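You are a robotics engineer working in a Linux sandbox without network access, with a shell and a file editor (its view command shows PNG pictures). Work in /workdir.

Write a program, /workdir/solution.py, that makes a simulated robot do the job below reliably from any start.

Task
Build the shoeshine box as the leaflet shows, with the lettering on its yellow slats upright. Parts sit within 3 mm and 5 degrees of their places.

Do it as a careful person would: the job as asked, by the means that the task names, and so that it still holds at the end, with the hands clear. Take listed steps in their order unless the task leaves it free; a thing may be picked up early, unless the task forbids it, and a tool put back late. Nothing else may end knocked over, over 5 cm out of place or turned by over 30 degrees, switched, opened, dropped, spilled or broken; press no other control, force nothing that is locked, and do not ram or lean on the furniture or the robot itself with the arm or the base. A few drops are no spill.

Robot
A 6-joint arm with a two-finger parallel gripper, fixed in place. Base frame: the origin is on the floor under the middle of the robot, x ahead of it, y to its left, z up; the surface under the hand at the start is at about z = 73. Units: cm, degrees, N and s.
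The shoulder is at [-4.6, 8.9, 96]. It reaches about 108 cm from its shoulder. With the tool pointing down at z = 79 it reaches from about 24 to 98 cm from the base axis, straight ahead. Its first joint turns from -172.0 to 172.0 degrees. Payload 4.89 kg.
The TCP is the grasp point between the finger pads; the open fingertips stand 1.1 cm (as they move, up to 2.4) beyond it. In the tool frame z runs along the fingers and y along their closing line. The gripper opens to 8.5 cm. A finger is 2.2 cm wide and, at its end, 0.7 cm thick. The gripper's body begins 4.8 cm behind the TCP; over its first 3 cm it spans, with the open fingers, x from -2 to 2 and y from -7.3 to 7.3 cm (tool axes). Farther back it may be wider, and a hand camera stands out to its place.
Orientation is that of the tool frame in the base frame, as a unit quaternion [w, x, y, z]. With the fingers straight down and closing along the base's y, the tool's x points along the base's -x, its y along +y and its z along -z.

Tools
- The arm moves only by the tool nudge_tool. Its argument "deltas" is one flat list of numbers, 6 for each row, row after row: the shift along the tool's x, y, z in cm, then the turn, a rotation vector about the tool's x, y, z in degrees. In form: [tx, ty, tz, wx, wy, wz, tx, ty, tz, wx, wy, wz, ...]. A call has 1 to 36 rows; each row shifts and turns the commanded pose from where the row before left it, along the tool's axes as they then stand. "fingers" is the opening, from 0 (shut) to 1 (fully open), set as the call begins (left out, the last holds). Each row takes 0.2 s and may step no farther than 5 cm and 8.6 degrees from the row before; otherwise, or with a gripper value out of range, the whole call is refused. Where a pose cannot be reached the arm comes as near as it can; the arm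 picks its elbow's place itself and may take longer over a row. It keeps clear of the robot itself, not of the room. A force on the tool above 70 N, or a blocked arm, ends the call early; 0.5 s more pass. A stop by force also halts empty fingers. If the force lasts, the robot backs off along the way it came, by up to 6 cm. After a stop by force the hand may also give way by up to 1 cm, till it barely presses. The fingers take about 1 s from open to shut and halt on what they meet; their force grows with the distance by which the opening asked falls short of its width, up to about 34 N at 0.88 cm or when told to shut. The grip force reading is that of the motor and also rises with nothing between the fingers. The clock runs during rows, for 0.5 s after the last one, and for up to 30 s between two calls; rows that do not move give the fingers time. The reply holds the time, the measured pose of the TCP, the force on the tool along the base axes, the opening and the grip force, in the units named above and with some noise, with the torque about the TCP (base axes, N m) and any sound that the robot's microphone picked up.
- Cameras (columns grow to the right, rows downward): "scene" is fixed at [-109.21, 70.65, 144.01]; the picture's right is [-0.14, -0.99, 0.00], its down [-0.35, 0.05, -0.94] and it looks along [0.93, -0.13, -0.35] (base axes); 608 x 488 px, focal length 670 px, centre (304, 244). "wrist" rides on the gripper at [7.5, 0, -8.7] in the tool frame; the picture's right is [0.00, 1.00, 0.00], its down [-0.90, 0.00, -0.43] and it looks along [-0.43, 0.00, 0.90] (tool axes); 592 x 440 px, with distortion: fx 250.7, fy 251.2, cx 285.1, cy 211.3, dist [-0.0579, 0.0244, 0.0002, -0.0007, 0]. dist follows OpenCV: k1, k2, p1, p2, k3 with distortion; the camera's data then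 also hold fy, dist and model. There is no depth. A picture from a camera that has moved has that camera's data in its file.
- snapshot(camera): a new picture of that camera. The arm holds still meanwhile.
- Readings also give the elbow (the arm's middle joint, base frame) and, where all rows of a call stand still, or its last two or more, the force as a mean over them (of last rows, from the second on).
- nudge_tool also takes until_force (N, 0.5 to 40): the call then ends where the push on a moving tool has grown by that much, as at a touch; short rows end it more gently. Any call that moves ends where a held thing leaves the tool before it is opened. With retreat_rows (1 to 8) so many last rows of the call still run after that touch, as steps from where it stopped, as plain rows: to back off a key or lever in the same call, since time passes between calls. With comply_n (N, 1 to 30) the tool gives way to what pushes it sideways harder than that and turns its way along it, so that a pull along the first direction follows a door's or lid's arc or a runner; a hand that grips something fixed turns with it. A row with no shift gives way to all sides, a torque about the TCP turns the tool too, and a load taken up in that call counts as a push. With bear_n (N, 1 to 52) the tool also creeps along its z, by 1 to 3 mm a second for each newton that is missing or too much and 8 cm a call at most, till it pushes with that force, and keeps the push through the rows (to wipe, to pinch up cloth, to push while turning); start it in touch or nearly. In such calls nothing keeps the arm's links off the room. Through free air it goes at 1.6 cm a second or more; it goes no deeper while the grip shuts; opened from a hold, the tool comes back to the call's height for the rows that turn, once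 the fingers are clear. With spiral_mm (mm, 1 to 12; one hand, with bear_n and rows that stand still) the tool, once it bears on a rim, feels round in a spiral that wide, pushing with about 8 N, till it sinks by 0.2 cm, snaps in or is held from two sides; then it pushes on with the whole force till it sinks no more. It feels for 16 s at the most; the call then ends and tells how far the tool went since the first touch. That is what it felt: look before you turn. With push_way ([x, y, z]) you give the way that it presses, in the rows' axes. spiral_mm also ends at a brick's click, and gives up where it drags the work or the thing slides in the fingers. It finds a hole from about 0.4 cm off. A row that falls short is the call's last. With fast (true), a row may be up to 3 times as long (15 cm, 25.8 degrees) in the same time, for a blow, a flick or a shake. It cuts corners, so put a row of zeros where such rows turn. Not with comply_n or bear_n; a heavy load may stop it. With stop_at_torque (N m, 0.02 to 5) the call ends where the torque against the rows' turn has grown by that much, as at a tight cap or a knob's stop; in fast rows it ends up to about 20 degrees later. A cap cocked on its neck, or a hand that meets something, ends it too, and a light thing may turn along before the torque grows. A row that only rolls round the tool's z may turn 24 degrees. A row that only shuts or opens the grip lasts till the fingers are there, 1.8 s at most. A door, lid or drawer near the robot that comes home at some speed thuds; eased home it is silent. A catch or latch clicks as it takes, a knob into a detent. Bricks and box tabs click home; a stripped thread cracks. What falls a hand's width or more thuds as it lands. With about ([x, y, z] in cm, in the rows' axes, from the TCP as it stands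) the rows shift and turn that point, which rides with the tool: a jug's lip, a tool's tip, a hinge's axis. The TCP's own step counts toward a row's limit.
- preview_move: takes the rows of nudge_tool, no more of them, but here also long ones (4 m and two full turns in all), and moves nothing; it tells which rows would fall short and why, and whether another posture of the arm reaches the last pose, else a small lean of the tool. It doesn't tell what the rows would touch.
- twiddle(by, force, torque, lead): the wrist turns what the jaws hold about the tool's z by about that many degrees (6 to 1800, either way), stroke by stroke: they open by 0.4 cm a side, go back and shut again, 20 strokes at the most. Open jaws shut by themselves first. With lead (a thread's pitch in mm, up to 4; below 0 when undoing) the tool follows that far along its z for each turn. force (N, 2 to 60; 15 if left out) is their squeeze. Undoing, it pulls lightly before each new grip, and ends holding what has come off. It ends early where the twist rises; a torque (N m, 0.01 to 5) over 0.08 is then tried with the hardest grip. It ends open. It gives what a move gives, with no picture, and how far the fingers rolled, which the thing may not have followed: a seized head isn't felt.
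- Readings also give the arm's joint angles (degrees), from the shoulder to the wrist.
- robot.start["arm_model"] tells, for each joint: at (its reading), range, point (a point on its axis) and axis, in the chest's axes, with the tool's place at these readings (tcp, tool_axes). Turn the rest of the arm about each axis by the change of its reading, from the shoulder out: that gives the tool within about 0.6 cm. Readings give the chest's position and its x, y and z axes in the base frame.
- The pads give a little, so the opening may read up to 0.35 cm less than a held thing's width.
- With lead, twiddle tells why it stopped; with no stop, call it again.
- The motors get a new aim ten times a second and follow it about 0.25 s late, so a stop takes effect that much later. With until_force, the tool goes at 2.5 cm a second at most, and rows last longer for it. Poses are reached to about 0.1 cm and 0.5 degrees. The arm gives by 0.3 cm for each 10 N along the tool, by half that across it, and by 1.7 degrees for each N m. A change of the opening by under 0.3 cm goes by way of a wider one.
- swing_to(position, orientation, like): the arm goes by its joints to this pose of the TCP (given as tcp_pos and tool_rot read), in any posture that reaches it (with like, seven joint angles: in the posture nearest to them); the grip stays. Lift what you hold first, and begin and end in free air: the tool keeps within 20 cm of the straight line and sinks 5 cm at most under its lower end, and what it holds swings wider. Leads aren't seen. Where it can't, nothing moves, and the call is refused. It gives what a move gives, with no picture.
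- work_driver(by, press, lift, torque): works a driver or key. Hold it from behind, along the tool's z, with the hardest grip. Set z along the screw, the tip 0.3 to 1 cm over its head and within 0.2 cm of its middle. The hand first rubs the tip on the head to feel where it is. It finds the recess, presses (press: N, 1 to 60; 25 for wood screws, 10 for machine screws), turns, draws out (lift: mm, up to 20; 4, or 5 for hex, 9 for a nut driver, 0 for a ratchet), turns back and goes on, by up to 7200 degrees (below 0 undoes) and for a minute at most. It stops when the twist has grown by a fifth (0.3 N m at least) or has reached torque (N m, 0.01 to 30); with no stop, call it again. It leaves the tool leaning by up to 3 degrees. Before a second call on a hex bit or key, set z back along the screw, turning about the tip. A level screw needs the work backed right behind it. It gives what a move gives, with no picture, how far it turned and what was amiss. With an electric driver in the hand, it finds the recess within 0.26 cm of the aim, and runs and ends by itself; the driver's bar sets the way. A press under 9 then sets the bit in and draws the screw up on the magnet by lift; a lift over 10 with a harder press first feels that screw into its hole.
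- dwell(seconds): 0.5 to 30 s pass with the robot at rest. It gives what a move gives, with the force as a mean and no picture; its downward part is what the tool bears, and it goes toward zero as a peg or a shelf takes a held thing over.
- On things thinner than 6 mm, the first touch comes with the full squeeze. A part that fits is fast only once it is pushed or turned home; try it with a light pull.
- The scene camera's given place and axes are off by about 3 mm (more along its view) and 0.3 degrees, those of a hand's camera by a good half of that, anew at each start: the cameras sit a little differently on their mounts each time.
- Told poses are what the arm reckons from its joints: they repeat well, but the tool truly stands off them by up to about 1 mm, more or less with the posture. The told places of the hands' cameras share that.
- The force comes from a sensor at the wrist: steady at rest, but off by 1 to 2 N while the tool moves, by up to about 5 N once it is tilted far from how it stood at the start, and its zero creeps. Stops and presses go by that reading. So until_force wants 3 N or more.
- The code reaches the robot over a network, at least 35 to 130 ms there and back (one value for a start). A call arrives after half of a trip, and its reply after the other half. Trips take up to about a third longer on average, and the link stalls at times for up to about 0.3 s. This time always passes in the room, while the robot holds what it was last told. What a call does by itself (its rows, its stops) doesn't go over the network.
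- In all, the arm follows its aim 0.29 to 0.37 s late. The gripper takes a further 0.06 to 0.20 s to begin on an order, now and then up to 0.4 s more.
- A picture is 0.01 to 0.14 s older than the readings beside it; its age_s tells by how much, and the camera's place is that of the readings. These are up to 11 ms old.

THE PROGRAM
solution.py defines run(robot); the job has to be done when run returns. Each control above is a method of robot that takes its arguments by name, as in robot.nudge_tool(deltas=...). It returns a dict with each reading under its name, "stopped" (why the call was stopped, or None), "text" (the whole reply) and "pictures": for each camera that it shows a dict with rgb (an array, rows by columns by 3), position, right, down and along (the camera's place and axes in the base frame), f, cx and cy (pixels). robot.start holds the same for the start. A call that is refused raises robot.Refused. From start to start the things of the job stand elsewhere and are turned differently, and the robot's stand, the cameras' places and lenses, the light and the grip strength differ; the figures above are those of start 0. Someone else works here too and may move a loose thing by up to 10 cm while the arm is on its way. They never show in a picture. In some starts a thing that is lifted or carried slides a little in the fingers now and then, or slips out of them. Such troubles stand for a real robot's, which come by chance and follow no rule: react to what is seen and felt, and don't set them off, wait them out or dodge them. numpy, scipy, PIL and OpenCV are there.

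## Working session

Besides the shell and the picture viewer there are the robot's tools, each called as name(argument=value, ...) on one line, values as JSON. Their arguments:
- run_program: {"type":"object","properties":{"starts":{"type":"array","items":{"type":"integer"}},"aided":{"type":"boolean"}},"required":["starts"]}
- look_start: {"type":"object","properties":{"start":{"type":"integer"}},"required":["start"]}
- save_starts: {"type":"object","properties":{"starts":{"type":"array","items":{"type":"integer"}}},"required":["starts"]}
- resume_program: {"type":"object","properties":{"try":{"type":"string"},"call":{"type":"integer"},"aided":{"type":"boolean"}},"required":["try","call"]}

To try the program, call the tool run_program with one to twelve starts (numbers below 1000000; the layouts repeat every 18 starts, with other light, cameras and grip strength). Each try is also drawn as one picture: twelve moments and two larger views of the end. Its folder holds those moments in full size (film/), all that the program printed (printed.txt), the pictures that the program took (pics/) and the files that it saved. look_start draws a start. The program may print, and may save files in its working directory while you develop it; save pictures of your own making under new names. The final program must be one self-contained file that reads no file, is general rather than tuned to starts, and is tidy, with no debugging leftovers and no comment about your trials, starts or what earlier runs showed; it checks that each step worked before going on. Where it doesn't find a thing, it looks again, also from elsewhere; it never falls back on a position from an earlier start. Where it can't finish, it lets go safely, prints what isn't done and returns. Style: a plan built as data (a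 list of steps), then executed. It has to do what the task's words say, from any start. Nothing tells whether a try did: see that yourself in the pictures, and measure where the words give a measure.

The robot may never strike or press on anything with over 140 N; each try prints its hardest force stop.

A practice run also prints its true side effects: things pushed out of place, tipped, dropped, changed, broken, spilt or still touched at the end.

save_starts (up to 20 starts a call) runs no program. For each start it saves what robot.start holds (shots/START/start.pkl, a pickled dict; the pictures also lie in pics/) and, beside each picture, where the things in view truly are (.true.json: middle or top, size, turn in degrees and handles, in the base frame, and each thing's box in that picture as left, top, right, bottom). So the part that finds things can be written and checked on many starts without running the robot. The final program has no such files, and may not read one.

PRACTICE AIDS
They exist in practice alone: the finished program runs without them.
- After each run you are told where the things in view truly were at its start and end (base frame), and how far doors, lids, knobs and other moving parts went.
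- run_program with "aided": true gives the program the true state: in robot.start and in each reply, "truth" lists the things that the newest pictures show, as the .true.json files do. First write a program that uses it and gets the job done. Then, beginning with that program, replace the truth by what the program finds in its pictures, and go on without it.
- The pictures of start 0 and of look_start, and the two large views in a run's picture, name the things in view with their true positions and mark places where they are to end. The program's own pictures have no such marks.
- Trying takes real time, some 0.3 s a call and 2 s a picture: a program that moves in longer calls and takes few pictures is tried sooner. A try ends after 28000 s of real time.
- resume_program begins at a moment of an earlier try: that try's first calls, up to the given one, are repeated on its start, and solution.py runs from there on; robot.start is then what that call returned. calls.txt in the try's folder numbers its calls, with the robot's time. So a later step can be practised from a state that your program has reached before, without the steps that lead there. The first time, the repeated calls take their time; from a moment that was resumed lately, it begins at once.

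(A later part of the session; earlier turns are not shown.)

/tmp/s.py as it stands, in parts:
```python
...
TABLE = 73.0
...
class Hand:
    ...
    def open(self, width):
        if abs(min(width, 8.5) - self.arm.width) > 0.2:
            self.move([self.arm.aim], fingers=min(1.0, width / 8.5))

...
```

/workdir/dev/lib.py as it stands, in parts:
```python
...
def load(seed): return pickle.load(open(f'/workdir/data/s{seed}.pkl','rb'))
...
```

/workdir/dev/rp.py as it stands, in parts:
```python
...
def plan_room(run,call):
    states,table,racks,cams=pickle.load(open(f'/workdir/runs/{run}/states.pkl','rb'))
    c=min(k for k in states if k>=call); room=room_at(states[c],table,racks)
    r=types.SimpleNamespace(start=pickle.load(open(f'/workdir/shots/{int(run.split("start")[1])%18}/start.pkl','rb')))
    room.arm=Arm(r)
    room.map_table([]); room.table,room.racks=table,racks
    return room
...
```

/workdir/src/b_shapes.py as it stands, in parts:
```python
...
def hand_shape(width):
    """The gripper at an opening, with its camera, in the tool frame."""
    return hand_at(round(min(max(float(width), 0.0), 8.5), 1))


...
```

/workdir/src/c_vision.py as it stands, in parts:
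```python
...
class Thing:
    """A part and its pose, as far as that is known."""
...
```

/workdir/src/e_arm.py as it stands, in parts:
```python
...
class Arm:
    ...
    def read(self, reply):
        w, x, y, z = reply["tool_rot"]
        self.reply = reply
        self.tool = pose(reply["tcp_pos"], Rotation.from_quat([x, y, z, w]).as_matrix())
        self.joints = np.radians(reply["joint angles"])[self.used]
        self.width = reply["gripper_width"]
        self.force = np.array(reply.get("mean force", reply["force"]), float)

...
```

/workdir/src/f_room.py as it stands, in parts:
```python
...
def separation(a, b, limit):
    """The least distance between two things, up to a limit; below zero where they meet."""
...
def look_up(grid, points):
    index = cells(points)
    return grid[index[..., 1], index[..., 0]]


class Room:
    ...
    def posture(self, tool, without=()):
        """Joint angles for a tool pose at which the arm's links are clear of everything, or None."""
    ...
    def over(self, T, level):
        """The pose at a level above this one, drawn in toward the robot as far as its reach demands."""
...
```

View /workdir/runs/025_start106/film.png

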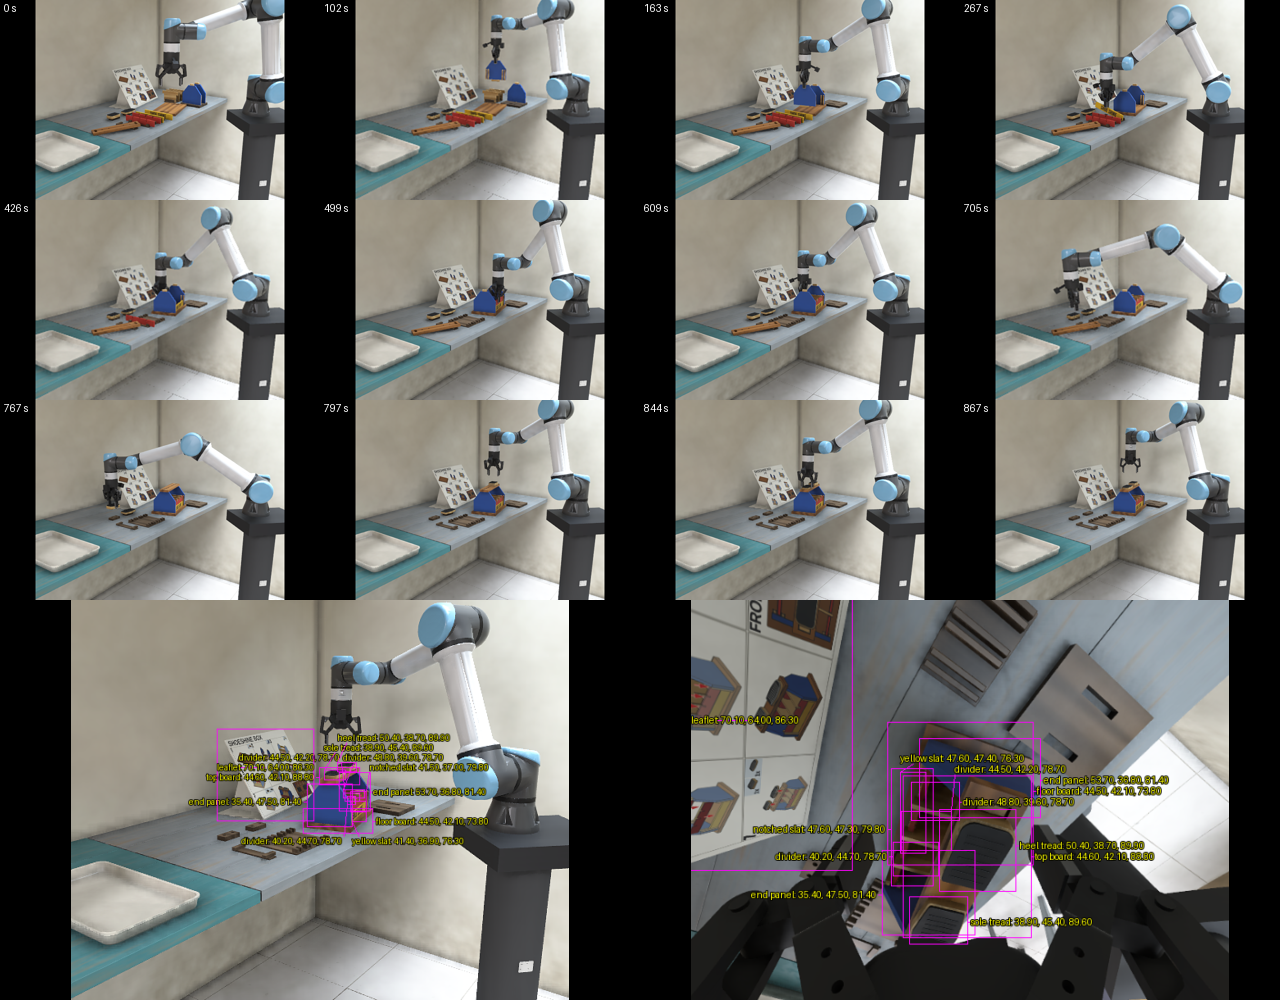

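```bash
cd /workdir && cat src/i_eyes.py; sed -n 1,60p dev/debug.py; cat dev/rp.py | head -40
```

```text
# ---------------------------------------------------------------- the eyes

# Where the hand camera looks at the whole table from: bearing, radius and roll against the bearing.
SURVEYS = [[(15, 52, 0), (40, 52, 0), (65, 52, 0), (90, 54, 0), (95, 76, -90), (77, 76, -90), (59, 76, -90),
            (41, 76, -90), (23, 70, -90), (30, 66, 110), (62, 72, 110)],
           [(100, 62, 70), (78, 82, 45), (52, 82, 45), (26, 80, 45), (5, 58, 70), (25, 44, -130), (50, 44, -130),
            (75, 50, -130)]]

NEARBY = 23.0  # how far round a point the views of it are searched

# The parts that are told from the drawings on the leaflet even before that is found.
BOLD = (PANEL, FLOOR, NOTCHED, SLAT)

# The agreement with a picture that a part has at least when it is where it is thought to be.
SURE = {PANEL: 0.3, SOLE: 0.35, HEEL: 0.35, FLOOR: 0.35, TOP: 0.45, SLAT: 0.5, NOTCHED: 0.5, DIVIDER: 0.5}


def level(floor, doubt):
    """The belief that the floor board lies flat on the table, about where it is."""
    return (pose([*floor.T[:2, 3], TABLE + 0.8]) @ turn(Z, heading(floor.T[:3, 0])),
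            certainty((doubt, doubt, 0.02), (0.1, 0.1, 5 * doubt)))


class Eyes:
    """Keeps what is known of the room in step with the pictures."""

    def __init__(self, robot, hand):
        self.robot, self.hand, self.arm, self.room = robot, hand, hand.arm, hand.room
        self.cameras = {"wrist": Camera(certainty(0.3, 0.2)), "scene": Camera(certainty(0.5, 0.4))}

    def look(self, camera="wrist"):
        picture, device = self.robot.snapshot(camera=camera)["pictures"][camera], self.cameras[camera]
        device.mount = device.belief[0]
        return View(picture, device, self.arm.tool, self.arm.width, self.arm.body(self.arm.joints))

    def look_twice(self):
        return [self.look(), self.look("scene")]

    def tour(self, poses):
        """Views from as many of the poses as the arm can get to."""
        arm, hand, views = self.arm, self.hand, []
        load = (hand.held, hand.grip.hold) if hand.held else ()
        hang = arm.tool[2, 3] - hand.held.corners[:, 2].min() if load else 0.0
        for wish in poses:
            for T in [self.room.over(wish, wish[2, 3] + hang + extra) for extra in (0, 5, 10)]:
                if self.room.passable([T], arm.width if load else 8.5, 2.2, *load):
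                    across, down = self.room.route(arm.aim, T, (arm.width, arm.width if load else 8.5), *load)
                    if not hand.move(across + down + [T]):
                        raise Trouble("the arm was stopped on its way")
                    if not load:
                        hand.open(8.5)
                    arm.trim()
                    views.append(self.look())
                    views[-1].clear = views[-1].clear_of(load[:1])
                    break
        return views

    def sweep(self, stations):
        return self.tour([self.arm.from_polar([bearing, radius, TABLE + 31, 0, 0, 0, bearing + roll])
                          for bearing, radius, roll in stations])

    def circle(self, point, radius=6.0, height=22.0):
        """Views of a point from four sides."""
        swing = self.arm.swing(hand_pose(point, 0))
        rolls = np.array([-135, -45, 45, 135]) * (-1 if self.arm.polar(self.arm.aim)[6] > swing else 1)
        return self.tour([pose([*point[:2], TABLE + height]) @ turn(Z, swing + roll) @ shift(x=-radius) @ DOWN
                          for roll in rolls])

    def survey(self):
        """Finds all things, and learns how the cameras sit and where the table is free."""
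        room, wrist, scene, views = self.room, self.cameras["wrist"], self.cameras["scene"], []
        for stations in SURVEYS:
            if len(room.things) <= len(room.parts):
                views += self.sweep(stations)
                white_balance(wrist, views)
                self.take_stock(BOLD, views, stations is not SURVEYS[0])
                if room.leaflet.lost and room.things:
                    room.leaflet = find_leaflet(Cloud(views), room.things)
                self.take_stock(STOCK, views, stations is not SURVEYS[0])
        if room.floor.lost:
            raise Trouble("the floor board is not to be found")
        parts = room.loose + [room.floor]
        wrist.belief = wrist.mount, certainty(0.02, 0.1, lever=32 * Z)
        room.map_table(find_racks(views, room.things))
        view = self.look("scene")
        white_balance(scene, [view])
        beliefs = {part: (part.T, certainty(0.02, 0.1)) for part in parts}
        fit(parts, [view], room.things, (12, 9, 6, 4, 3, 2, 1.5), beliefs, [scene])
        scene.belief = scene.mount, certainty(0.12, 0.3, lever=apply(inv(view.camera), room.floor.middle))

    def take_stock(self, shapes, views, thorough):
        """Finds parts of these shapes, and by them how the hand camera sits."""
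        room = self.room
        cloud = Cloud(views, without=[] if room.leaflet.lost else [room.leaflet])
        for shape in shapes:
            self.recognise(shape, STOCK[shape][1] + (tumbled(shape, (0, 1.5)) if thorough else []), cloud, views, 0.3)
        parts = [part for part in room.parts if not part.lost]
        beliefs = {} if room.floor.lost else {room.floor: level(room.floor, 10.0)}
        fit(parts, views, room.things, (3, 2, 1.5, 1.5), beliefs, [self.cameras["wrist"]])

    def recognise(self, shape, attitudes, cloud, views, least):
        """Gives the lost parts of a shape the poses at which the views show such parts."""
        room = self.room
        lost = [part for part in room.parts if part.lost and part.shape is shape and part not in room.built.values()]
        if lost:
            for part, found in zip(lost, find(shape, len(lost), attitudes, cloud, views, room.things, least)):
                part.T, part.lost = shape.upmost(found.T), False

    def rating(self, thing, views, others, enough=25):
        """The best agreement in any view that shows enough of a thing; None if no view does."""
        return max((value for value, count in (agreement(thing, [view], others) for view in views) if count >= enough),
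                   default=None)

    def confirm(self, thing, views, doubt=0.15):
        """Brings a thing's pose up to date; it counts as lost unless the views show it there."""
        fit([thing], views, self.room.things, (6, 4, 2.5, 1.5), {thing: (thing.T, certainty(doubt, 8 * doubt))})
        if (self.rating(thing, views, self.room.things, 15) or 0.0) < SURE[thing.shape] / (1 + thing.doubts / 2):
            thing.lost, thing.doubts = True, thing.doubts + 1
            raise Trouble(f"the {thing.shape.name} is not where it was")

    def check_loose(self, views, point, reach):
        """Follows the loose things near a point and marks those that are gone; tells whether all kept still."""
        still = True
        for thing in self.room.loose:
            if thing is not self.hand.held and thing.distance([point])[0] < reach:
                trial, others = Thing(thing.shape, thing.T), [other for other in self.room.things if other is not thing]
                before, count = agreement(trial, views, others)
                if count >= 45 and before < 1.3 * SURE[thing.shape]:
                    fit([trial], views, others, (8, 6, 4, 2.5, 1.5), {trial: (thing.T, certainty(0.4, 4.0))})
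                    after = agreement(trial, views, others)[0]
                    if after > max(1.3 * before, 1.3 * SURE[thing.shape]):
                        still, thing.T = still and gap(thing.T, trial.T)[0] < 0.3, trial.T
                    elif before < (0.6 if len(views) == 1 else 1.0) * SURE[thing.shape] / (1 + thing.doubts):
                        still, thing.lost, thing.doubts = False, True, thing.doubts + 1
        return still

    def fit_box(self, views, move, doubt):
        """How well the views bear the box out (None if they hardly show it), and where, starting from a move of it."""
        box = [Thing(part.shape, move @ part.T) for part in self.room.box]
        firm = [part for part in box if part.shape is not DIVIDER]
        others = [thing for thing in self.room.things if thing not in self.room.box] + box

        def rate(camera):
            own = [view for view in views if view.device is camera]
            values, counts = np.transpose([agreement(part, own, others) for part in firm])
            return values @ counts / max(1, counts.sum()), counts.sum()

        counts = {camera: rate(camera)[1] for camera in cameras_of(views)}
        cameras = [camera for camera in counts if counts[camera] >= max(40, min(200, max(counts.values())))]
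        fit(firm, [view for view in views if view.device in cameras], others,
            [reach for reach in (12, 9, 6, 4, 2.5, 1.5) if reach < 6 + 20 * doubt], {box[0]: level(box[0], doubt)},
            [camera for camera in cameras if camera is self.cameras["scene"]], rigid=True)
        return max((rate(camera)[0] for camera in cameras), default=None), box[0].T

    def put_box(self, T):
        self.room.floor.T, self.room.floor.lost = T, False
        for step, part in self.room.built.items():
            self.room.install(step, part)

    def check_box(self, views):
        """Follows the box; tells whether it is about where it was."""
        for doubt in (0.04, 0.6):
            value, T = self.fit_box(views, np.eye(4), doubt)
            if value is None:
                return not self.room.floor.lost
            if value > 0.42 / (1 + self.room.floor.doubts / 2):
                self.put_box(T)
                return True
        self.room.floor.lost = True
        return False

    def find_box(self, views, cloud):
        """Finds a box that was moved, by an end panel or else by its floor board."""
        room = self.room
        marks = [part for part in room.box if part.shape is PANEL] or [room.floor]
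        others = [thing for thing in room.things if thing not in room.box]
        moves = [found.T @ flip @ inv(mark.T) for mark in marks for flip in mark.shape.flips
                 for found in find(mark.shape, len(marks), STOCK[mark.shape][1], cloud, views, others, 0.2)]
        results = [self.fit_box(views, move, 0.5) for move in [np.eye(4)] + moves]
        value, T = max(results, key=lambda result: (result[0] or 0.0) - gap(result[1], room.floor.T)[1] / 3000)
        if (value or 0.0) > 0.3:
            room.floor.doubts += room.floor.lost and gap(T, room.floor.T)[0] < 0.2
            self.put_box(T)

    def review(self, views, point, reach, least):
        """Checks all that lies near a point against the views, and searches them for what is lost:
        first in the open, then on and among the other things."""
        def cloud(span, without):
            return Cloud(views, np.maximum(LOW, point[:2] - span), np.minimum(HIGH, point[:2] + span), without)

        room = self.room
        if not self.check_box(views) or np.linalg.norm((room.floor.middle - point)[:2]) < 12:
            self.find_box(views, cloud(reach, []))
        self.check_loose(views, point, reach)
        heights = [part.corners[:, 2].max() - TABLE for part in room.box if part.distance([point])[0] < NEARBY / 2]
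        for shape in dict.fromkeys(part.shape for part in room.parts if part.lost and part is not room.floor):
            doubts = min(part.doubts for part in room.parts if part.lost and part.shape is shape)
            bar, usual = max(least, 1.05 * SURE[shape] / (1 + doubts // 2 / 4)), STOCK[shape][1]
            in_the_open = cloud(reach, room.things)
            among = cloud(NEARBY, [thing for thing in room.things if thing.shape.colours[0] == shape.colours[0]])
            for attitudes, where, needed in (
                    (usual, in_the_open, 0.7), (usual + tumbled(shape, (0, 1.6)), in_the_open, 0.62),
                    (usual + tumbled(shape, np.arange(0, max(heights + [0]) + 2, 1.6)), among, max(bar, 0.5)),
                    (usual + tumbled(shape, (0, 1.6)), in_the_open, bar), (usual, among, bar)):
                self.recognise(shape, attitudes, where, views, needed)

    def search(self, shape, point=None):
        """Looks round a point and round each lost part's last place, then at the whole table if need be."""
        def lost():
            return [part for part in self.room.parts
                    if part.lost and (part.shape in (shape, FLOOR) or part.doubts < 4 and part.T is not None)]

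        views, places = [], [] if point is None else [point]
        for place in places + [part.middle for part in lost() if part.T is not None]:
            if place is point or lost() and all(np.linalg.norm((place - other)[:2]) > 7 for other in places):
                places.append(place)
                views += self.circle(place)
                self.review(views[-4:], place, NEARBY, 0.45)
        for stations in SURVEYS:
            if lost():
                views += self.sweep(stations)
                self.review(views, self.room.floor.middle, 100.0, 0.3)
        for part in lost():
            part.doubts += 2
        for part in lost():
            if part.shape in (shape, FLOOR) and not any(other.shape is part.shape for other in self.room.loose):
                raise Trouble(f"the {part.shape.name} is not to be found")

    def check_load(self, views):
        """Finds how the held part lies in the fingers by now, if the views show enough of it."""
        held, grip, tool = self.hand.held, self.hand.grip, self.arm.tool
        if agreement(held, views, self.room.things)[1] < 25:
            return
        wide, tips = grip.width > WIDE, shift(z=fingertip(grip.width))
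        pads = tool @ tips @ shift(z=-grip.bite / 2) @ turn(Y, heading(-tool[2, [2, 0]]))
        turns = 2.0 if wide else 0.12, 2.0, 2.0 if held.shape in (SOLE, HEEL) else 0.12
        weight = certainty((0.08, 0.012, 0.3), turns, pads[:3, :3], pads[:3, 3] - held.middle)
        slides = [shift(z=z) for z in np.arange(0, max(grip.bite, 0) + 0.4, 0.7)]
        twists = [turn(Y, degrees) for degrees in either(8, 16, 28, 42, 58, 75)]
        twists += [shift(x=x) for x in either(1.2, 2.5)]
        twists += [turn(X, degrees) for degrees in either(9, 18, 28)] * wide
        quality, T = 0.0, tool @ grip.hold
        for changes in (slides, [slide @ twist for slide in slides[::2] for twist in twists]):
            if quality < 1.35 * SURE[held.shape]:
                starts = [pads @ change @ inv(pads) @ tool @ grip.hold for change in changes]
                value = best_fit(held, views, self.room.things, starts, weight)
                if value > max(0.2, quality + 0.08):
                    quality, T = value, held.T
        held.T, hold = T, inv(tool) @ T
        grip.bite -= (inv(tips) @ hold @ inv(grip.hold) @ tips)[2, 3]
        grip.hold = hold

    def seat(self, step, views):
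        """Where a step's seat is, going by the parts that guide the new one into it."""
        room = self.room
        guides = [part for part in room.box if part.shape in step.guides]
        trials = [Thing(part.shape, part.T) for part in guides]
        fit(trials, views, [thing for thing in room.things if thing not in guides], (2.5, 1.5),
            {trials[0]: (trials[0].T, certainty((0.08, 0.08, 0.03), (0.1, 0.1, 0.4)))}, rigid=True)
        return trials[0].T @ inv(guides[0].T) @ room.floor.T @ step.seat

    def sits(self, step, part, views):
        """Whether the views show a part in its seat; one that lies under another cannot stand proud by itself.
        The part gets the pose at which they show it."""
        room, seat = self.room, self.room.floor.T @ step.seat
        part.T, starts = seat, [raised(seat, up) for up in (0, 0.7, 1.4)]
        views = [view for view in views if agreement(part, [view], room.things)[1] > 12] or [self.look()]
        above = [room.built[later] for later in PLAN[PLAN.index(step) + 1:] if later in room.built]
        if any(other.distance(apply(starts[1], part.shape.skin)).min() < -0.15 for other in above):
            best_fit(part, views, room.things, [seat], certainty((0.1, 0.1, 0.02), 0.2))
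        else:
            best_fit(part, views, room.things, starts, certainty(0.2, 2.0), 0.08)
        return in_seat(room, step, part) and (self.rating(part, views, room.things, 15) or 0.0) > 0.8 * SURE[part.shape]


# ================= development hooks
import pickle, time, traceback, sys
np.set_printoptions(precision=2, suppress=True, linewidth=200)
_log, _moves = open("log.txt", "w"), open("moves.txt", "w")
_state = dict(calls=0, last={}, shots=[], t0=time.process_time(), shop=None)


def trace(*words):
    print(f"[{_state['calls']}]", *words, file=_log, flush=True)


def note(*words):
    trace("NOTE", *words)
    if sys.exc_info()[0] not in (None, Trouble):
        trace(traceback.format_exc())
    if _state.get("talk", True):
        print(*words, flush=True)


_KEYS = {"stopped", "text", "time", "tcp_pos", "tool_rot", "force", "mean force", "ft_torque", "gripper_width", "gripper_force", "joint angles", "elbow",
         "joints allow a turn about the tool's z of", "chest position", "chest axes", "truth", "pictures", "taken"}


class Spy:
    def __init__(self, robot):
        self._r = robot
        self.start, self.Refused = robot.start, robot.Refused

    def __getattr__(self, name):
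        def call(**k):
            reply = getattr(self._r, name)(**k)
            _state["calls"] += 1
            if "tcp_pos" in reply:
                w, x, y, z = reply["tool_rot"]
                _state["tool"] = pose(reply["tcp_pos"], Rotation.from_quat([x, y, z, w]).as_matrix())
                print(_state["calls"], reply["time"], len(k.get("deltas", [])) // 6, {a: round(b, 2) for a, b in k.items() if a != "deltas"}, reply["tcp_pos"], reply.get("mean force", reply["force"]),
                      reply["ft_torque"], reply["gripper_width"], (reply["stopped"] or "")[:45], file=_moves, flush=True)
            extra = {key: v for key, v in reply.items() if key not in _KEYS and name != "preview_move" and not key.startswith("stopped")}
            if extra or reply.get("stopped"):
                trace("STOP", extra or "", (reply.get("stopped") or "")[:50], reply.get("tcp_pos"), reply.get("force"))
            for t in reply.get("truth") or []:
                if t["name"] in ("leaflet", "white tray"):
                    continue
                known = _state["last"].setdefault(t["name"], [])
                entry = (t["centre"], t["yaw"], t["tilt"])
                if not any(np.abs(np.subtract(e[0], entry[0])).max() < 0.25 and abs(e[2] - entry[2]) < 2.5 and abs(wrap(e[1] - entry[1])) < 2.5 for e in known):
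                    shop = _state["shop"]
                    if shop.room.table.any():
                        mine = [th for th in shop.room.things if th.shape.name == t["name"]]
                        poses = [Thing(th.shape, _state['tool'] @ shop.hand.grip.hold) if th is shop.hand.held else th for th in mine]
                        d = min((np.subtract(t["centre"], th.middle) for th in poses), key=np.linalg.norm, default=np.ones(3) * 99)
                        if np.linalg.norm(d) > 0.25 and np.abs(d - _state.get("d", 0)).max() > 0.25:
                            trace("TRUTH", t["name"], *entry, "off", d.round(2))
                        _state["d"] = d
                    known.append(entry)
            return reply
        return call

# planner replay: rp.py RUN CALL stepidx  (also usable as lib)
import sys; _b=sys.argv[1:]; sys.argv=['x','lib']
exec(open('/workdir/dev/rl.py').read())
def plan_room(run,call):
    states,table,racks,cams=pickle.load(open(f'/workdir/runs/{run}/states.pkl','rb'))
    c=min(k for k in states if k>=call); room=room_at(states[c],table,racks)
    r=types.SimpleNamespace(start=pickle.load(open(f'/workdir/shots/{int(run.split("start")[1])%18}/start.pkl','rb')))
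    room.arm=Arm(r)
    room.map_table([]); room.table,room.racks=table,racks
    return room
def why(room,th,step,n=int(os.environ.get('N',4))):
    costs=rate_grips(room,th); G=all_grips(th.shape); print(th.shape.name,th.middle,th.T[2,:3],'lift',can_lift(room,th),'finite',np.isfinite(costs).sum())
    for i in np.argsort(costs)[:min(n,np.isfinite(costs).sum())]:
        g=G[i]; tool=th.T@g.hand
        print(f'{costs[i]:.1f} w{g.width} o{g.opening:.1f} b{g.bite:.2f} slant {slant(tool):.0f}','swing',g.swings and room.passable(swinging(th,g)[::3],g.width,0.1,without=[th]),
          'fits',[int(room.hand_fits(tool@shift(z=-b),g.opening,0.15)) for b in (0,1.5,3,5,8)],'post',[int(room.posture(T) is not None) for T in (tool,tool@shift(z=-5),raised(tool,3.5))],
          'seat',[bool(can_seat(room,step,th,g.hold@f,g.width)) for f in step.shape.flips])
if _b and _b[0]!='lib':
    room=plan_room(_b[0],int(_b[1])); step=PLAN[int(_b[2])]
    for th in room.loose:
        if th.shape is step.shape: why(room,th,step)
    t=time.time(); job=next_job(room,step); print(job.action,job.thing.shape.name,job.grip and (job.grip.cost,job.grip.width,job.grip.bite,slant(job.thing.T@job.grip.hand)),job.thing.middle,job.given[-1] if job.action=='drag' else '',round(time.time()-t))
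```

```bash
cd /workdir && cat src/g_plan.py
```

```text
# ---------------------------------------------------------------- the plan

@dataclass(eq=False)
class Step:
    """One part of the box: where it sits on the floor board, the parts that guide it there,
    and the poses by which it comes to that seat."""
    name: str
    shape: Shape
    seat: np.ndarray
    guides: tuple
    way: list


def dropped(depth):
    return [shift(z=depth + 0.4)]


def threaded(depth):
    """A slat dips one end past a panel's edge and leans on that panel, so that the other end has room."""
    dip = turn(Y, 4)
    return [shift(-0.4, 0, depth + 1.4) @ dip, shift(-0.4, 0, depth) @ dip, shift(0.25, 0, depth) @ dip,
            shift(0.25, 0, depth - 0.75), shift(0, 0, depth - 0.9)]


DECK = shift(z=0.8)
PLAN = [
    Step("first end panel", PANEL, DECK @ shift(x=-SLOT_X), (FLOOR,), dropped(1.3)),
    Step("second end panel", PANEL, DECK @ shift(x=SLOT_X) @ turn(Z, 180), (FLOOR,), dropped(1.3)),
    Step("first yellow slat", SLAT, DECK @ shift(0, -GROOVE_Y, 1.75), (FLOOR, PANEL), threaded(9.5)),
    Step("second yellow slat", SLAT, DECK @ shift(0, GROOVE_Y, 1.75), (FLOOR, PANEL), threaded(9.5)),
    Step("first notched slat", NOTCHED, DECK @ shift(0, -GROOVE_Y, 5.25), (FLOOR, PANEL), threaded(6.0)),
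    Step("second notched slat", NOTCHED, DECK @ shift(0, GROOVE_Y, 5.25), (FLOOR, PANEL), threaded(6.0)),
    Step("first divider", DIVIDER, DECK @ shift(x=-NOTCH_X), (NOTCHED,), dropped(7.0)),
    Step("second divider", DIVIDER, DECK @ shift(x=NOTCH_X), (NOTCHED,), dropped(7.0)),
    Step("third divider", DIVIDER, DECK, (NOTCHED,), dropped(7.0)),
    Step("top board", TOP, DECK @ shift(z=14.2), (PANEL,), dropped(1.3)),
    Step("heel tread", HEEL, DECK @ shift(-6.7, 0, 14.9), (TOP,), dropped(1.1)),
    Step("sole tread", SOLE, DECK @ shift(6.67, 0, 14.9), (TOP,), dropped(1.1)),
]

# A flat slat is leaned on an edge of the floor board and pushed upright against it. An edge's y points outward.
LEDGES = [turn(Z, side) @ shift(along, out, 0.8) for along in either(0, 3, 6)
          for side, out in ((0, 8.2), (180, 8.2), (90, 13.5), (270, 13.5))]
LEANING = shift(z=0.08) @ turn(X, 65) @ shift(0, 0.4, -1.15)
LEANED = [turn(X, degrees) @ shift(0, 0.4, 1.57 - 1.6 / np.cos(np.radians(degrees))) for degrees in (54, 61, 44)]
STOOD_UP = [turn(X, degrees) @ shift(0, 0.45, 0.15) for degrees in (0, 14, 28)]
PUSH_OPENING = 7.0
PUSH = [hand_pose((0, out, height - 1.6 + fingertip(PUSH_OPENING)), -90)
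        for out, height in ((5.0, 6.0), (5.0, 0.45), (1.85, 0.14))]

# A flat divider is laid with its ears on the notched slats; it swings down about these lines and hangs upright.
RAILS = [DECK @ turn(Z, side) @ shift(x, 0, 7.0) for x in (2.6, 2.0, 1.4) for side in (0, 180)]
BY_THE_EARS = shift(-0.3, 0, -5.85)

HOVER = 2.6
OFFSETS = [(0, 0), (0, 0), (0.17, 0), (-0.17, 0), (0, 0.17), (0, -0.17)]  # where a seat is felt for
PLAIN, FAIR, ANY = 7.0, 11.0, 100.0  # how awkward a grip may be
SLANT, TIPPING_SLANT = 52.0, 76.0  # how far the fingers may point from straight down, also to tip a part over


@dataclass
class Job:
    """An action of the workshop on a thing, the grip by which that is taken first, and what the action is given."""
    action: str
    thing: Thing
    grip: Grip
    given: tuple


def in_seat(room, step, part):
    """Whether a part is where a step wants it, with no corner standing proud."""
    seat, shape = room.floor.T @ step.seat, part.shape
    T = min((part.T @ flip for flip in shape.flips), key=lambda T: gap(T, seat)[1])
    return (shape is step.shape and np.linalg.norm((part.middle - apply(seat, shape.middle))[:2]) < 0.33
            and gap(T, seat)[1] < 5.0 and np.abs(apply(T - seat, shape.corners)[:, 2]).max() < 0.55)


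def rate_grips(room, thing):
    """How awkward each grip is for a thing where it lies; endless where the table forbids it."""
    grips, (tips, ways, costs) = all_grips(thing.shape), grip_table(thing.shape)
    tips, slants = apply(thing.T, tips), np.degrees(np.arccos(np.clip(-ways @ thing.T[2, :3], -1, 1)))
    costs = costs + slants / 20
    costs += 4 * np.sqrt((look_up(room.racks, tips) & (tips[..., 2] < TABLE + 1.35)).mean(1))
    for grip in room.failed:
        if grip in grips:
            costs[grips.index(grip)] += 1.5
    for bump in room.bumps:
        costs += 4 * ((np.linalg.norm(tips[..., :2] - bump[:2], axis=2) < 1.5) & (tips[..., 2] < bump[2] + 0.2)).any(1)
    return np.where((slants < SLANT) & (tips[..., 2].min(1) > TABLE + 0.1), costs, np.inf)


def can_lift(room, thing):
    """Whether nothing lies on a thing: on its way up it gets no deeper into another than it seems to be now."""
    return all(separation(Thing(thing.shape, raised(thing.T, height)), other, 0.0) >= min(-0.3, now - 0.15)
               for other in room.things if other is not thing
               for now in [separation(thing, other, 0.0)] for height in (0.7, 1.4, 2.2, 3, 5))


def swinging(thing, grip):
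    """Tool poses that raise a lying part's top over its foot, till the part hangs straight under the hand."""
    foot, lean = pose(apply(thing.T, [0, 0, thing.shape.corners[:, 2].min()])), lean_and_yaw(thing.T)[0]
    hands = Arm.line(grip.hand, inv(grip.hold), 1.5)
    return [raised(foot, 1.2 * share) @ pose(rotation=matrix(-share * lean)) @ inv(foot) @ thing.T @ hand
            for share, hand in zip(np.linspace(0, 1, len(hands) + 1)[1:], hands)]


def can_take(room, thing, grip):
    tool = thing.T @ grip.hand
    if grip.swings and not room.passable(swinging(thing, grip)[::3], grip.width, 0.1, without=[thing]):
        return False
    return (all(room.hand_fits(tool @ shift(z=-back), grip.opening, 0.15) for back in (0, 1.5, 3, 5, 8))
            and all(room.hand_fits(raised(tool, up), grip.width, 0.1, [thing]) for up in (0, 3, 6))
            and all(room.posture(T) is not None for T in (tool, tool @ shift(z=-5), raised(tool, 3.5))))


def can_leave(room, thing, tool, width, margin=0.2, most_slant=SLANT):
    """Whether the hand can bring a thing down to a tool pose, open there and draw back."""
    return (slant(tool) < most_slant
            and all(room.hand_fits(T, width + 0.8, margin, [thing])
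                    for T in (tool, tool @ shift(z=-3), tool @ shift(z=-6), raised(tool, 3)))
            and all(room.posture(T, [thing]) is not None for T in (tool, tool @ shift(z=-6), raised(tool, 4))))


def can_seat(room, step, thing, hold, width, short=0.1):
    """Whether the hand can bring a thing to its seat, or to so far short of it."""
    seat = room.floor.T @ step.seat
    return (can_leave(room, thing, raised(seat, short) @ inv(hold), width)
            and room.passable([raised(seat @ step.way[0], up) @ inv(hold) for up in (0, HOVER)], width, 0.05,
                              thing, hold, room.box))


def usable_grips(room, thing, limit, costs=None):
    """The grips by which the hand can take a thing, the plainest first."""
    if can_lift(room, thing):
        costs = rate_grips(room, thing) if costs is None else costs
        for i in np.argsort(costs, kind="stable")[:np.count_nonzero(costs < limit)]:
            if can_take(room, thing, all_grips(thing.shape)[i]):
                yield all_grips(thing.shape)[i]


def can_retake(room, thing, T, limit):
    """Whether the hand could take a thing if it lay at another pose."""
    later = room.imagined()
    later.twin(room, thing).T = T
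    return any(usable_grips(later, later.twin(room, thing), limit))


def in_the_way(room, step):
    """The loose things that lie in a step's seat or over it."""
    passage = [Thing(step.shape, raised(room.floor.T @ step.seat, up))
               for up in np.arange(0, step.way[0][2, 3] + HOVER, 0.7)]
    return [thing for thing in room.loose if any(separation(place, thing, -0.1) < -0.1 for place in passage)]


def insertion(room, step, limit):
    """A job that takes a part straight to its seat. Those nearest to the box go first, before it hems them in."""
    blocking = in_the_way(room, step)
    for thing in sorted(room.loose, key=lambda part: room.floor.distance(part.corners).min()):
        if thing.shape is step.shape and all(other is thing for other in blocking):
            upright = np.array([grip.hold[2, 2] < -0.6 for grip in all_grips(thing.shape)])
            for grip in usable_grips(room, thing, limit, np.where(upright, rate_grips(room, thing), np.inf)):
                if any(can_seat(room, step, thing, grip.hold @ flip, grip.width) for flip in step.shape.flips):
                    return Job("insert", thing, grip, (step,))


def grips_across(room, thing, limit):
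    """The plainest grips that take a flat thing by two of its edges."""
    costs = np.where([grip.width > WIDE for grip in all_grips(thing.shape)], rate_grips(room, thing), np.inf)
    return list(itertools.islice(usable_grips(room, thing, limit, costs), 40))


def standing_up(room, slat, limit):
    """A job that leans a flat slat on an edge of the floor board."""
    grips = grips_across(room, slat, limit)
    needed = np.vstack([block(np.linspace(-10.4, 10.4, 22), (1.2, 2.2, 3.2), [0]),
                        block(either(3.8), (4.0, 5.0, 6.1), [0])])
    free = room.clearance([slat, *room.box])
    ledges = [room.floor.T @ ledge for ledge in LEDGES]
    for ledge in sorted(ledges, key=lambda T: (look_up(free, apply(T, needed)) < 0.7).sum()) if grips else []:
        if (look_up(room.racks, apply(ledge, needed)).mean() < 0.04
                and room.load_fits(slat.shape, ledge @ LEANING, 0.3, [slat, *room.box])
                and room.passable([ledge @ T for T in PUSH], PUSH_OPENING, 0.3, without=[slat])
                and all(can_retake(room, slat, ledge @ T, limit) for T in STOOD_UP[:2])):
            for grip, flip in itertools.product(grips, slat.shape.flips):
                goal = ledge @ LEANING @ flip
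                if can_leave(room, slat, goal @ inv(grip.hold), grip.width - 0.1, 0.1):
                    return Job("stand_up", slat, grip, (inv(room.floor.T) @ goal, inv(room.floor.T) @ ledge))


def hanging_up(room, divider, limit):
    """A job that lays a flat divider on the notched slats."""
    ready = sum(step.shape is NOTCHED for step in room.built) == 2
    for grip in grips_across(room, divider, limit)[:8] if ready else []:
        for rail, slope, lift, flip in itertools.product(RAILS, (25, 35, 12), (0.3, 0.7, 1.1), DIVIDER.flips):
            goal = raised(rail, lift) @ turn(Y, 90 - slope) @ BY_THE_EARS @ flip
            place = room.floor.T @ goal
            if (can_leave(room, divider, place @ inv(grip.hold), grip.width)
                    and all(room.load_fits(DIVIDER, raised(place, up), 0.2, [divider]) for up in range(3))):
                return Job("hang_up", divider, grip, (goal, rail @ BY_THE_EARS))


def topple(shape, up):
    """The way up, in its own frame, in which a shape comes to rest."""
    centre = np.average([solid.mean(0) for solid in shape.solids], 0, [hull.volume for hull in shape.hulls])
    nudges = 0.02 * unit(block(either(0, 1), either(0, 1), either(0, 1)))
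    while True:
        trials = unit(up + nudges)
        heights = ((centre - shape.corners) @ trials.T).max(0)
        if heights.min() > heights[0] - 1e-4:
            return up
        up = trials[heights.argmin()]


@functools.cache
def ways_up(shape):
    """The ways up in which a shape may be set down, and for each the one that it is sure to end in."""
    pairs = []
    for axis, degrees in itertools.product((X, Y), range(0, 360, 10)):
        end, *others = (topple(shape, turn(axis, degrees + error)[:3, 2]) for error in either(0, 13))
        pairs += [(end, end)] + [(turn(axis, degrees)[:3, 2], end)] * all(other @ end > 0.6 for other in others)
    return np.swapaxes(pairs, 0, 1)


def on_table(shape, up):
    """The pose of a shape that touches the table with a way up, with its middle over the origin."""
    T = pose(rotation=Rotation.align_vectors([Z], [up])[0].as_matrix())
    return pose([*-apply(T, shape.middle)[:2], TABLE - apply(T, shape.corners)[:, 2].min()]) @ T


def free_spots(room, thing, attitude):
    """Places and turns on the table that leave room around a shape's footprint, the best first."""
    free = room.clearance([thing])
    centres = block(np.arange(LOW[0], HIGH[0], 1.5), np.arange(LOW[1], HIGH[1], 1.5), [0])
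    radii = np.linalg.norm(centres[:, :2] - room.arm.base, axis=1)
    centres = centres[(look_up(free, centres) > 1.5) & (37 < radii) & (radii < 85)]
    distances = np.linalg.norm(centres - thing.middle * (1, 1, 0), axis=1)
    outline, spots = apply(attitude, thing.shape.probes[::3]), []
    for yaw in range(0, 360, 15):
        least = look_up(free, centres[:, None] + apply(turn(Z, yaw), outline)).min(1)
        twist = gap(turn(Z, yaw) @ attitude, thing.T)[1]
        scores = np.minimum(least, 4.5) - 0.02 * distances - twist / 200
        spots += [(scores[i], pose(centres[i]) @ turn(Z, yaw)) for i in np.argsort(-scores)[:60:4] if least[i] > 1.0]
    return [T for _, T in sorted(spots, key=lambda spot: -spot[0])]


def rate_set_downs(thing, grips):
    """For each grip and each way up: how poor a way that is to set the thing down, and how far it would drop."""
    starts, ends = ways_up(thing.shape)
    tools = np.array([inv(grip.hold) for grip in grips])
    slants = np.degrees(np.arccos(np.clip(-tools[:, :3, 2] @ starts.T, -1, 1)))
    tips = np.array([apply(tool, tip_corners(grip.width, grip.opening)) for tool, grip in zip(tools, grips)])
    drops = np.maximum(0, (thing.shape.corners @ starts.T).min(0) + 0.1 - (tips @ starts.T).min(1))
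    tilts = np.degrees(np.arccos(np.clip(np.abs(ends[:, 2]) if thing.shape is TOP else ends[:, 2], -1, 1)))
    costs = tilts / 4 + 3 * np.linalg.norm(starts - ends, axis=1) + slants / 30 + 5 * drops
    return np.where(slants < TIPPING_SLANT, costs, np.inf), drops, tilts


def parking(room, thing, grip, choosy=False):
    """A pose on the free table at which a grip can leave a thing, as near to upright as may be.
    Where the thing will be easy to take again is best, and if one is choosy nothing else will do."""
    shape, (starts, ends) = thing.shape, ways_up(thing.shape)
    (costs,), (drops,), tilts = rate_set_downs(thing, [grip])
    best = costs.argmin()
    start = raised(on_table(shape, starts[best]), drops[best])
    end = pose(rotation=Rotation.align_vectors([Z], [start[:3, :3] @ ends[best]])[0].as_matrix()) @ start
    end = shape.upmost(raised(end, TABLE - apply(end, shape.corners)[:, 2].min()))
    finished = room.imagined()
    finished.parts += [Thing(step.shape, room.floor.T @ step.seat) for step in PLAN if step not in room.built]
    later, free, possible = finished.twin(room, thing), room.clearance([thing]), []
    useful = tilts[best] < 100 or np.isfinite(rate_set_downs(thing, all_grips(shape))[0][:, tilts < 60]).any(1)
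    easy = 3.0 + 2 * (tilts[best] > 10) + 4 * (tilts[best] > 100)
    for spot in free_spots(room, thing, start)[:200]:
        if len(possible) < 40 and can_leave(room, thing, spot @ start @ inv(grip.hold), grip.width, 0.6, TIPPING_SLANT):
            possible.append(spot @ start)
            later.T = spot @ end
            roomy = look_up(free, apply(later.T, grip_table(shape)[0])).min(1) > 1.2
            costs = np.where(roomy & useful, rate_grips(finished, later), np.inf)
            if any(usable_grips(finished, later, min(easy, np.sort(costs)[25]), costs)):
                return possible[-1]
    return possible[0] if possible and not choosy else None


def setting_down(room, thing, limit):
    """A job that puts a thing on the free table. After a few such moves, only one that rights it is of use."""
    costs, (ends, drops, tilts) = rate_grips(room, thing), rate_set_downs(thing, all_grips(thing.shape))
    tilt_now = np.degrees(np.arccos(np.clip(thing.T[2, 2], -1, 1)))
    idle = (thing.moves > (1 if limit < ANY else 4)) & (tilts > tilt_now - 20)
    costs = np.where(costs < limit, costs + np.where(idle | (drops > 1.2), np.inf, ends).min(1), np.inf)
    for grip in itertools.islice(usable_grips(room, thing, np.inf, costs), 4):
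        if (goal := parking(room, thing, grip, limit < ANY)) is not None:
            return Job("park", thing, grip, (goal,))


def improvement(room, thing, limit):
    """A job that leaves a thing easier to take."""
    righting = tilt(thing.T) > 40 and {SLAT: standing_up, NOTCHED: standing_up, DIVIDER: hanging_up}.get(thing.shape)
    return righting and righting(room, thing, limit) or setting_down(room, thing, limit)


def dragging(room, thing):
    """A job that draws a lying thing, by the fingertips on its top, to where there is more room round it."""
    eye = thing.middle + 30 * Z
    depth = thing.shape.hit(apply(inv(thing.T), eye), -thing.T[2:3, :3])[0]
    height = thing.corners[:, 2].min() - TABLE
    stays_up = thing.shape in (PANEL, DIVIDER) or thing.shape in (SLAT, NOTCHED) and height > 0.25
    if depth == np.inf or thing.moves > 5 or height > 2.2 or stays_up and tilt(thing.T) < 15:
        return None
    free, points = room.clearance([thing]), apply(thing.T, thing.shape.probes)
    ways = [length * turn(Z, yaw)[:3, 0] for length in (3, 5, 8, 12) for yaw in range(0, 360, 20)]

    def merit(way):
        crossed = np.mean([look_up(room.racks, points + share * way).mean() for share in (0.25, 0.5, 0.75, 1)])
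        space = np.quantile(look_up(free, points + way).clip(0, 4), (0, 0.15, 0.4)).mean()
        return space - 10 * crossed - np.linalg.norm(way) / 15

    ways = [way for way in ways if look_up(room.table, points + way).mean() > 0.97]
    for way, yaw in itertools.product(sorted(ways, key=merit, reverse=True)[:24], (0, 180, 90, -90)):
        start = hand_pose(eye - (depth - fingertip(0.0)) * Z, heading(way) + yaw)
        moves = [pose(share * way + 0.3 * Z) for share in np.linspace(0, 1, 7)]
        if (all(room.load_fits(thing.shape, move @ thing.T, -0.1, [thing]) for move in moves[1:])
                and room.passable([raised(start, 5)] + [move @ start for move in moves], 0.0, 0.3, without=[thing])):
            return Job("drag", thing, None, (thing, start, way))


def remedy(room, future, step, limit):
    """A job that can be done now for a step that could not be done plainly as the room will be by then."""
    def without(where, part):
        emptier = where.imagined()
        emptier.twin(room, part).lost = True
        return emptier

    left = [room.twin(future, part) for part in future.loose]
    wanted = [room.twin(future, part) for part in in_the_way(future, step)] or [
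        part for part in left if part.shape is step.shape]
    neighbours = [part for part in left if any(separation(part, other, 5.0) < 5.0
                                               for other in wanted + [room.floor] if other is not part)]
    for part in neighbours:
        if insertion(without(future, part), step, PLAIN) and (job := improvement(room, part, limit)):
            return job
    for part in wanted:
        if job := improvement(room, part, limit):
            return job
    for part, neighbour in itertools.product(wanted, room.loose):
        if part is not neighbour and separation(part, neighbour, 5.0) < 5.0:
            emptier = without(room, neighbour)
            if improvement(emptier, emptier.twin(room, part), limit) and (job := improvement(room, neighbour, limit)):
                return job


def foresight(room, step):
    """A job for a part that this step or a later one could not get at."""
    future = room.imagined()
    for later in PLAN[PLAN.index(step):]:
        spare = [part for part in future.loose if part.shape is later.shape]
        if later not in room.built and spare:
            job = insertion(future, later, PLAIN)
            if job is None and (chore := remedy(room, future, later, FAIR)):
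                return chore
            future.install(later, job.thing if job else spare[0])


def next_job(room, step):
    """What to do next for a step. A part that the fingers cannot take, or keep missing, is drawn into the open."""
    job = (foresight(room, step) or insertion(room, step, PLAIN) or insertion(room, step, ANY)
           or remedy(room, room, step, ANY))
    if job is None or job.thing.misses > 1:
        wanted = [part for part in room.loose if part.shape is step.shape]
        stuck = [job.thing] if job else in_the_way(room, step) or wanted
        job = next(filter(None, (dragging(room, part) for part in stuck)), job)
    if job is None:
        raise Trouble("no part can be taken to its seat")
    return job
```

```bash
cd /workdir && cat > /tmp/w.py <<'E'
import sys; sys.argv=['x','lib']
exec(open('/workdir/dev/rp.py').read())
import glob
for run in sorted(glob.glob('/workdir/runs/02[35]_*')):
    run=run.split('/')[-1]
    states,table,racks,cams=pickle.load(open(f'/workdir/runs/{run}/states.pkl','rb'))
    room=plan_room(run,min(states)); ind=room.indoors
    room=plan_room(run,max(states)); room.indoors=ind
    T=room.over(room.arm.home,TABLE+32); hand=Thing(hand_shape(8.5),T)
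    print(run,T[:3,3],'indoors',look_up(room.indoors,hand.corners).all(),'sep',round(float(separation(hand,room.leaflet,9)),1),'posture',room.posture(T) is not None, 'no way' if 'no clear' in open(f'/workdir/runs/{run}/printed.txt').read() else '')
E
python3 /tmp/w.py 2>&1 | tail -30
```

```text
Traceback (most recent call last):
  File "/tmp/w.py", line 7, in <module>
    room=plan_room(run,min(states)); ind=room.indoors
  File "<string>", line 9, in plan_room
  File "/workdir/src/f_room.py", line 192, in map_table
    self.table = covered([np.vstack([thing.corners for thing in self.things])], 2.0)
                          ~~~~~~~~~^^^^^^^^^^^^^^^^^^^^^^^^^^^^^^^^^^^^^^^^^^
ValueError: need at least one array to concatenate
```

```bash
cd /workdir && grep -v "sits\|^$" runs/025_start108/log.txt | cut -c1-200 | head -70
```

```text
[23] survey 14 [(array([0.02, 0.21, 0.04]), array([ 0.05, -0.16,  0.01])), (array([ 0.53, -0.22, -0.37]), array([ 0.15, -0.16,  0.03]))]
[23] first end panel JOB stand_up yellow slat [35.8 51.2 73.5] tilt 89 cost 1.8 w 3.5 4.7 slant 1 2s
[26]   confirm yellow slat [(0.94, 124)] [-0.02 -0.   -0.02] [-0.3  0.5  0.1]
[29]   confirm yellow slat [(0.93, 96)] [-0.02 -0.01  0.02] [ 0.1 -0.2 -0. ]
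[33]   closed 3.51 [-0.29  0.48  0.03] [ 0.03 -0.14 -0.03]
[36]   load [(0.87, 40), (0.83, 87)] [ 0.02 -0.    0.01] [ 0.9 -0.2 -0. ] bite 0.58
[36]   stand_up
[39]   load [(0.86, 40), (0.7, 67)] [-0.    0.01 -0.01] [-0.1 -0.4 -0. ] bite 0.53
[50]   box None [0. 0. 0.] [-0. -0. -0.]
[50]   confirm yellow slat [(0.92, 87)] [-0. -0. -0.] [0.3 0.2 0. ]
[55]   confirm yellow slat [(0.9, 71)] [ 0.01 -0.   -0.  ] [ 0.   0.1 -0. ]
[55] first end panel JOB park yellow slat [40.6 51.2 74.7] tilt 1 cost 0.8 w 0.8 2.8 slant 1 2s
[60]   confirm yellow slat [(0.93, 108)] [-0.03  0.07  0.07] [-0.1 -0.1 -0. ]
[63]   confirm yellow slat [(0.92, 108)] [-0.01 -0.03  0.02] [-0.1  0.2  0. ]
[67]   closed 0.81 [ 0.03  0.11 -0.21] [-0.03  0.04  0.02]
[70]   load [(0.88, 42), (0.9, 103)] [-0.02 -0.   -0.05] [-0.   0.1  0. ] bite 1.77
[70]   set_down
[71] STOP  stopped in row 9: the held thing left the tool; th [46.84, 51.42, 89.19] [0.7, 1.0, -1.8]
[72] NOTE first end panel: the yellow slat slipped out of the fingers
[72]   let_go
[84]   found yellow slat [34.9 50.5 73.7] 40 up [ 0.   -0.99 -0.13] 0.81
[84] first end panel JOB stand_up yellow slat [34.9 50.5 73.7] tilt 82 cost 0.0 w 3.5 4.7 slant 8 0s
[87]   confirm yellow slat [(0.9, 121)] [-0.07 -0.07 -0.21] [0.2 0.1 0. ]
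[90]   confirm yellow slat [(0.9, 121)] [-0.02 -0.01 -0.09] [-0.   0.1 -0. ]
[95]   closed 4.77 [ 0.46  0.86 -0.2 ] [ 0.03 -0.14 -0.63]
[95] NOTE first end panel: the fingers missed the yellow slat
[95]   let_go
[106]   box 0.78 [ 0.08 -0.13  0.01] [-0.1 -0.   0.5]
[106]   found yellow slat [35.8 49.2 73.8] 36 up [ 0.03 -1.   -0.08] 0.76
[106] first end panel JOB stand_up yellow slat [35.8 49.2 73.8] tilt 85 cost 2.0 w 3.5 4.7 slant 5 1s
[109]   confirm yellow slat [(0.8, 110)] [-0.03  0.01 -0.18] [-1.1  1.3  0.4]
[112]   confirm yellow slat [(0.8, 94)] [-0.01 -0.   -0.04] [ 0.2 -0.2  0. ]
[117]   closed 4.77 [ 0.39  0.75 -0.48] [-0.17  0.05 -0.45]
[117] NOTE first end panel: the fingers missed the yellow slat
[117]   let_go
[128]   box 0.26 [-0.    0.    0.01] [ 0.  -0.   0.7]
[128]   box 0.79 [ 0.91 -0.88 -0.01] [-0.   0.   2.5]
[128]   found yellow slat [36.7 48.1 73.9] 38 up [ 0.01 -0.98 -0.17] 0.76
[128] first end panel JOB drag yellow slat [36.7 48.1 73.9] tilt 80 [-0.52  2.95  0.  ] 1s
[132]   confirm yellow slat [(0.78, 77)] [ 0.06  0.04 -0.23] [-0.5  0.4  0.2]
[134] STOP  stopped in row 15: the force on the tool changed b [36.62, 48.08, 76.15] [0.6, 0.5, -0.4]
[146]   found yellow slat [36.4 50.1 73.4] 38 up [ 0.   -1.    0.04] 0.77
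[146] first end panel JOB stand_up yellow slat [36.4 50.1 73.4] tilt 88 cost 3.8 w 3.5 4.7 slant 2 0s
[149]   confirm yellow slat [(0.94, 124)] [ 0.04 -0.03  0.03] [-0.4  0.3  0.1]
[152]   confirm yellow slat [(0.92, 88)] [-0.02 -0.03  0.02] [ 0.1 -0.2 -0.1]
[156]   closed 3.48 [ 0.71  0.23 -0.18] [ 0.05  0.   -0.01]
[159]   load [(0.85, 33), (0.81, 96)] [ 0.02 -0.03  0.03] [ 2.5 -0.3  0.1] bite 0.41
[159]   stand_up
[163]   load [(0.85, 39), (0.76, 100)] [ 0.1  -0.02  0.65] [-1.3  3.1  0.1] bite 0.31
[173]   box None [ 0.  0. -0.] [-0. -0. -0.]
[173]   confirm yellow slat [(0.92, 80)] [ 0.  0. -0.] [ 0.2  0.2 -0. ]
[178]   confirm yellow slat [(0.89, 71)] [-0.    0.   -0.01] [-0.5 -0.4  0. ]
[178] first end panel JOB park yellow slat [41.  49.7 74.7] tilt 1 cost 0.8 w 0.8 2.8 slant 1 2s
[182]   confirm yellow slat [(0.95, 108)] [0.   0.04 0.04] [-0.1 -0.  -0.1]
[185]   confirm yellow slat [(0.91, 108)] [ 0.01 -0.02  0.02] [-0.1  0.2 -0.1]
[189]   closed 0.81 [ 0.61  0.13 -0.26] [ 0.07  0.07 -0.08]
[192]   load [(0.88, 41), (0.92, 107)] [ 0.02 -0.   -0.06] [-0.   0.1 -0. ] bite 1.68
[192]   set_down
[197]   load [(0.88, 42), (0.84, 30)] [0.   0.   0.05] [0.  0.2 0. ] bite 1.64
[200] STOP  stopped in row 11: the force on the tool changed b [73.24, 49.09, 77.34] [0.4, 0.6, 0.9]
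[204]   confirm yellow slat [(0.93, 108)] [0.03 0.07 0.14] [0.4 1.  0.2]
[204] first end panel JOB insert end panel [60.6 23.9 81.3] tilt 0 cost 0.0 w 1.2 3.2 slant 0 4s
[208]   confirm end panel [(0.63, 178)] [-0.03 -0.02  0.01] [ 0.1  0.2 -0. ]
[211]   confirm end panel [(0.56, 177)] [-0.01  0.    0.01] [0.1 0.1 0.1]
[215]   closed 1.2 [-0.82  1.46 -0.26] [-0.13 -0.08 -0.08]
[218]   load [(0.63, 76), (0.76, 128)] [-0.01 -0.01 -0.  ] [ 0.  -0.3 -0. ] bite 3.42
[222]   load [(0.53, 76), (0.85, 201)] [0.09 0.   0.1 ] [-0.   0.4  0. ] bite 3.32
[229]   press -0.1 [-1.84 -1.18  8.82] [0.09, 0.11, -0.16]
[232]   load [(0.57, 75), (0.89, 150)] [ 0.01 -0.    0.02] [ 0.  -0.1 -0. ] bite 3.3
[236] second end panel JOB insert end panel [65.9 18.6 81.3] tilt 0 cost 0.0 w 1.2 3.2 slant 0 1s
```

```bash
cd /workdir && sed -i 's/room=plan_room(run,min(states))/room=plan_room(run,min(k for k in states if k>=20))/' /tmp/w.py && python3 /tmp/w.py 2>&1 | tail -30
```

```text
Traceback (most recent call last):
  File "/tmp/w.py", line 7, in <module>
    room=plan_room(run,min(k for k in states if k>=20)); ind=room.indoors
  File "<string>", line 9, in plan_room
  File "/workdir/src/f_room.py", line 192, in map_table
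    self.table = covered([np.vstack([thing.corners for thing in self.things])], 2.0)
                          ~~~~~~~~~^^^^^^^^^^^^^^^^^^^^^^^^^^^^^^^^^^^^^^^^^^
ValueError: need at least one array to concatenate
```

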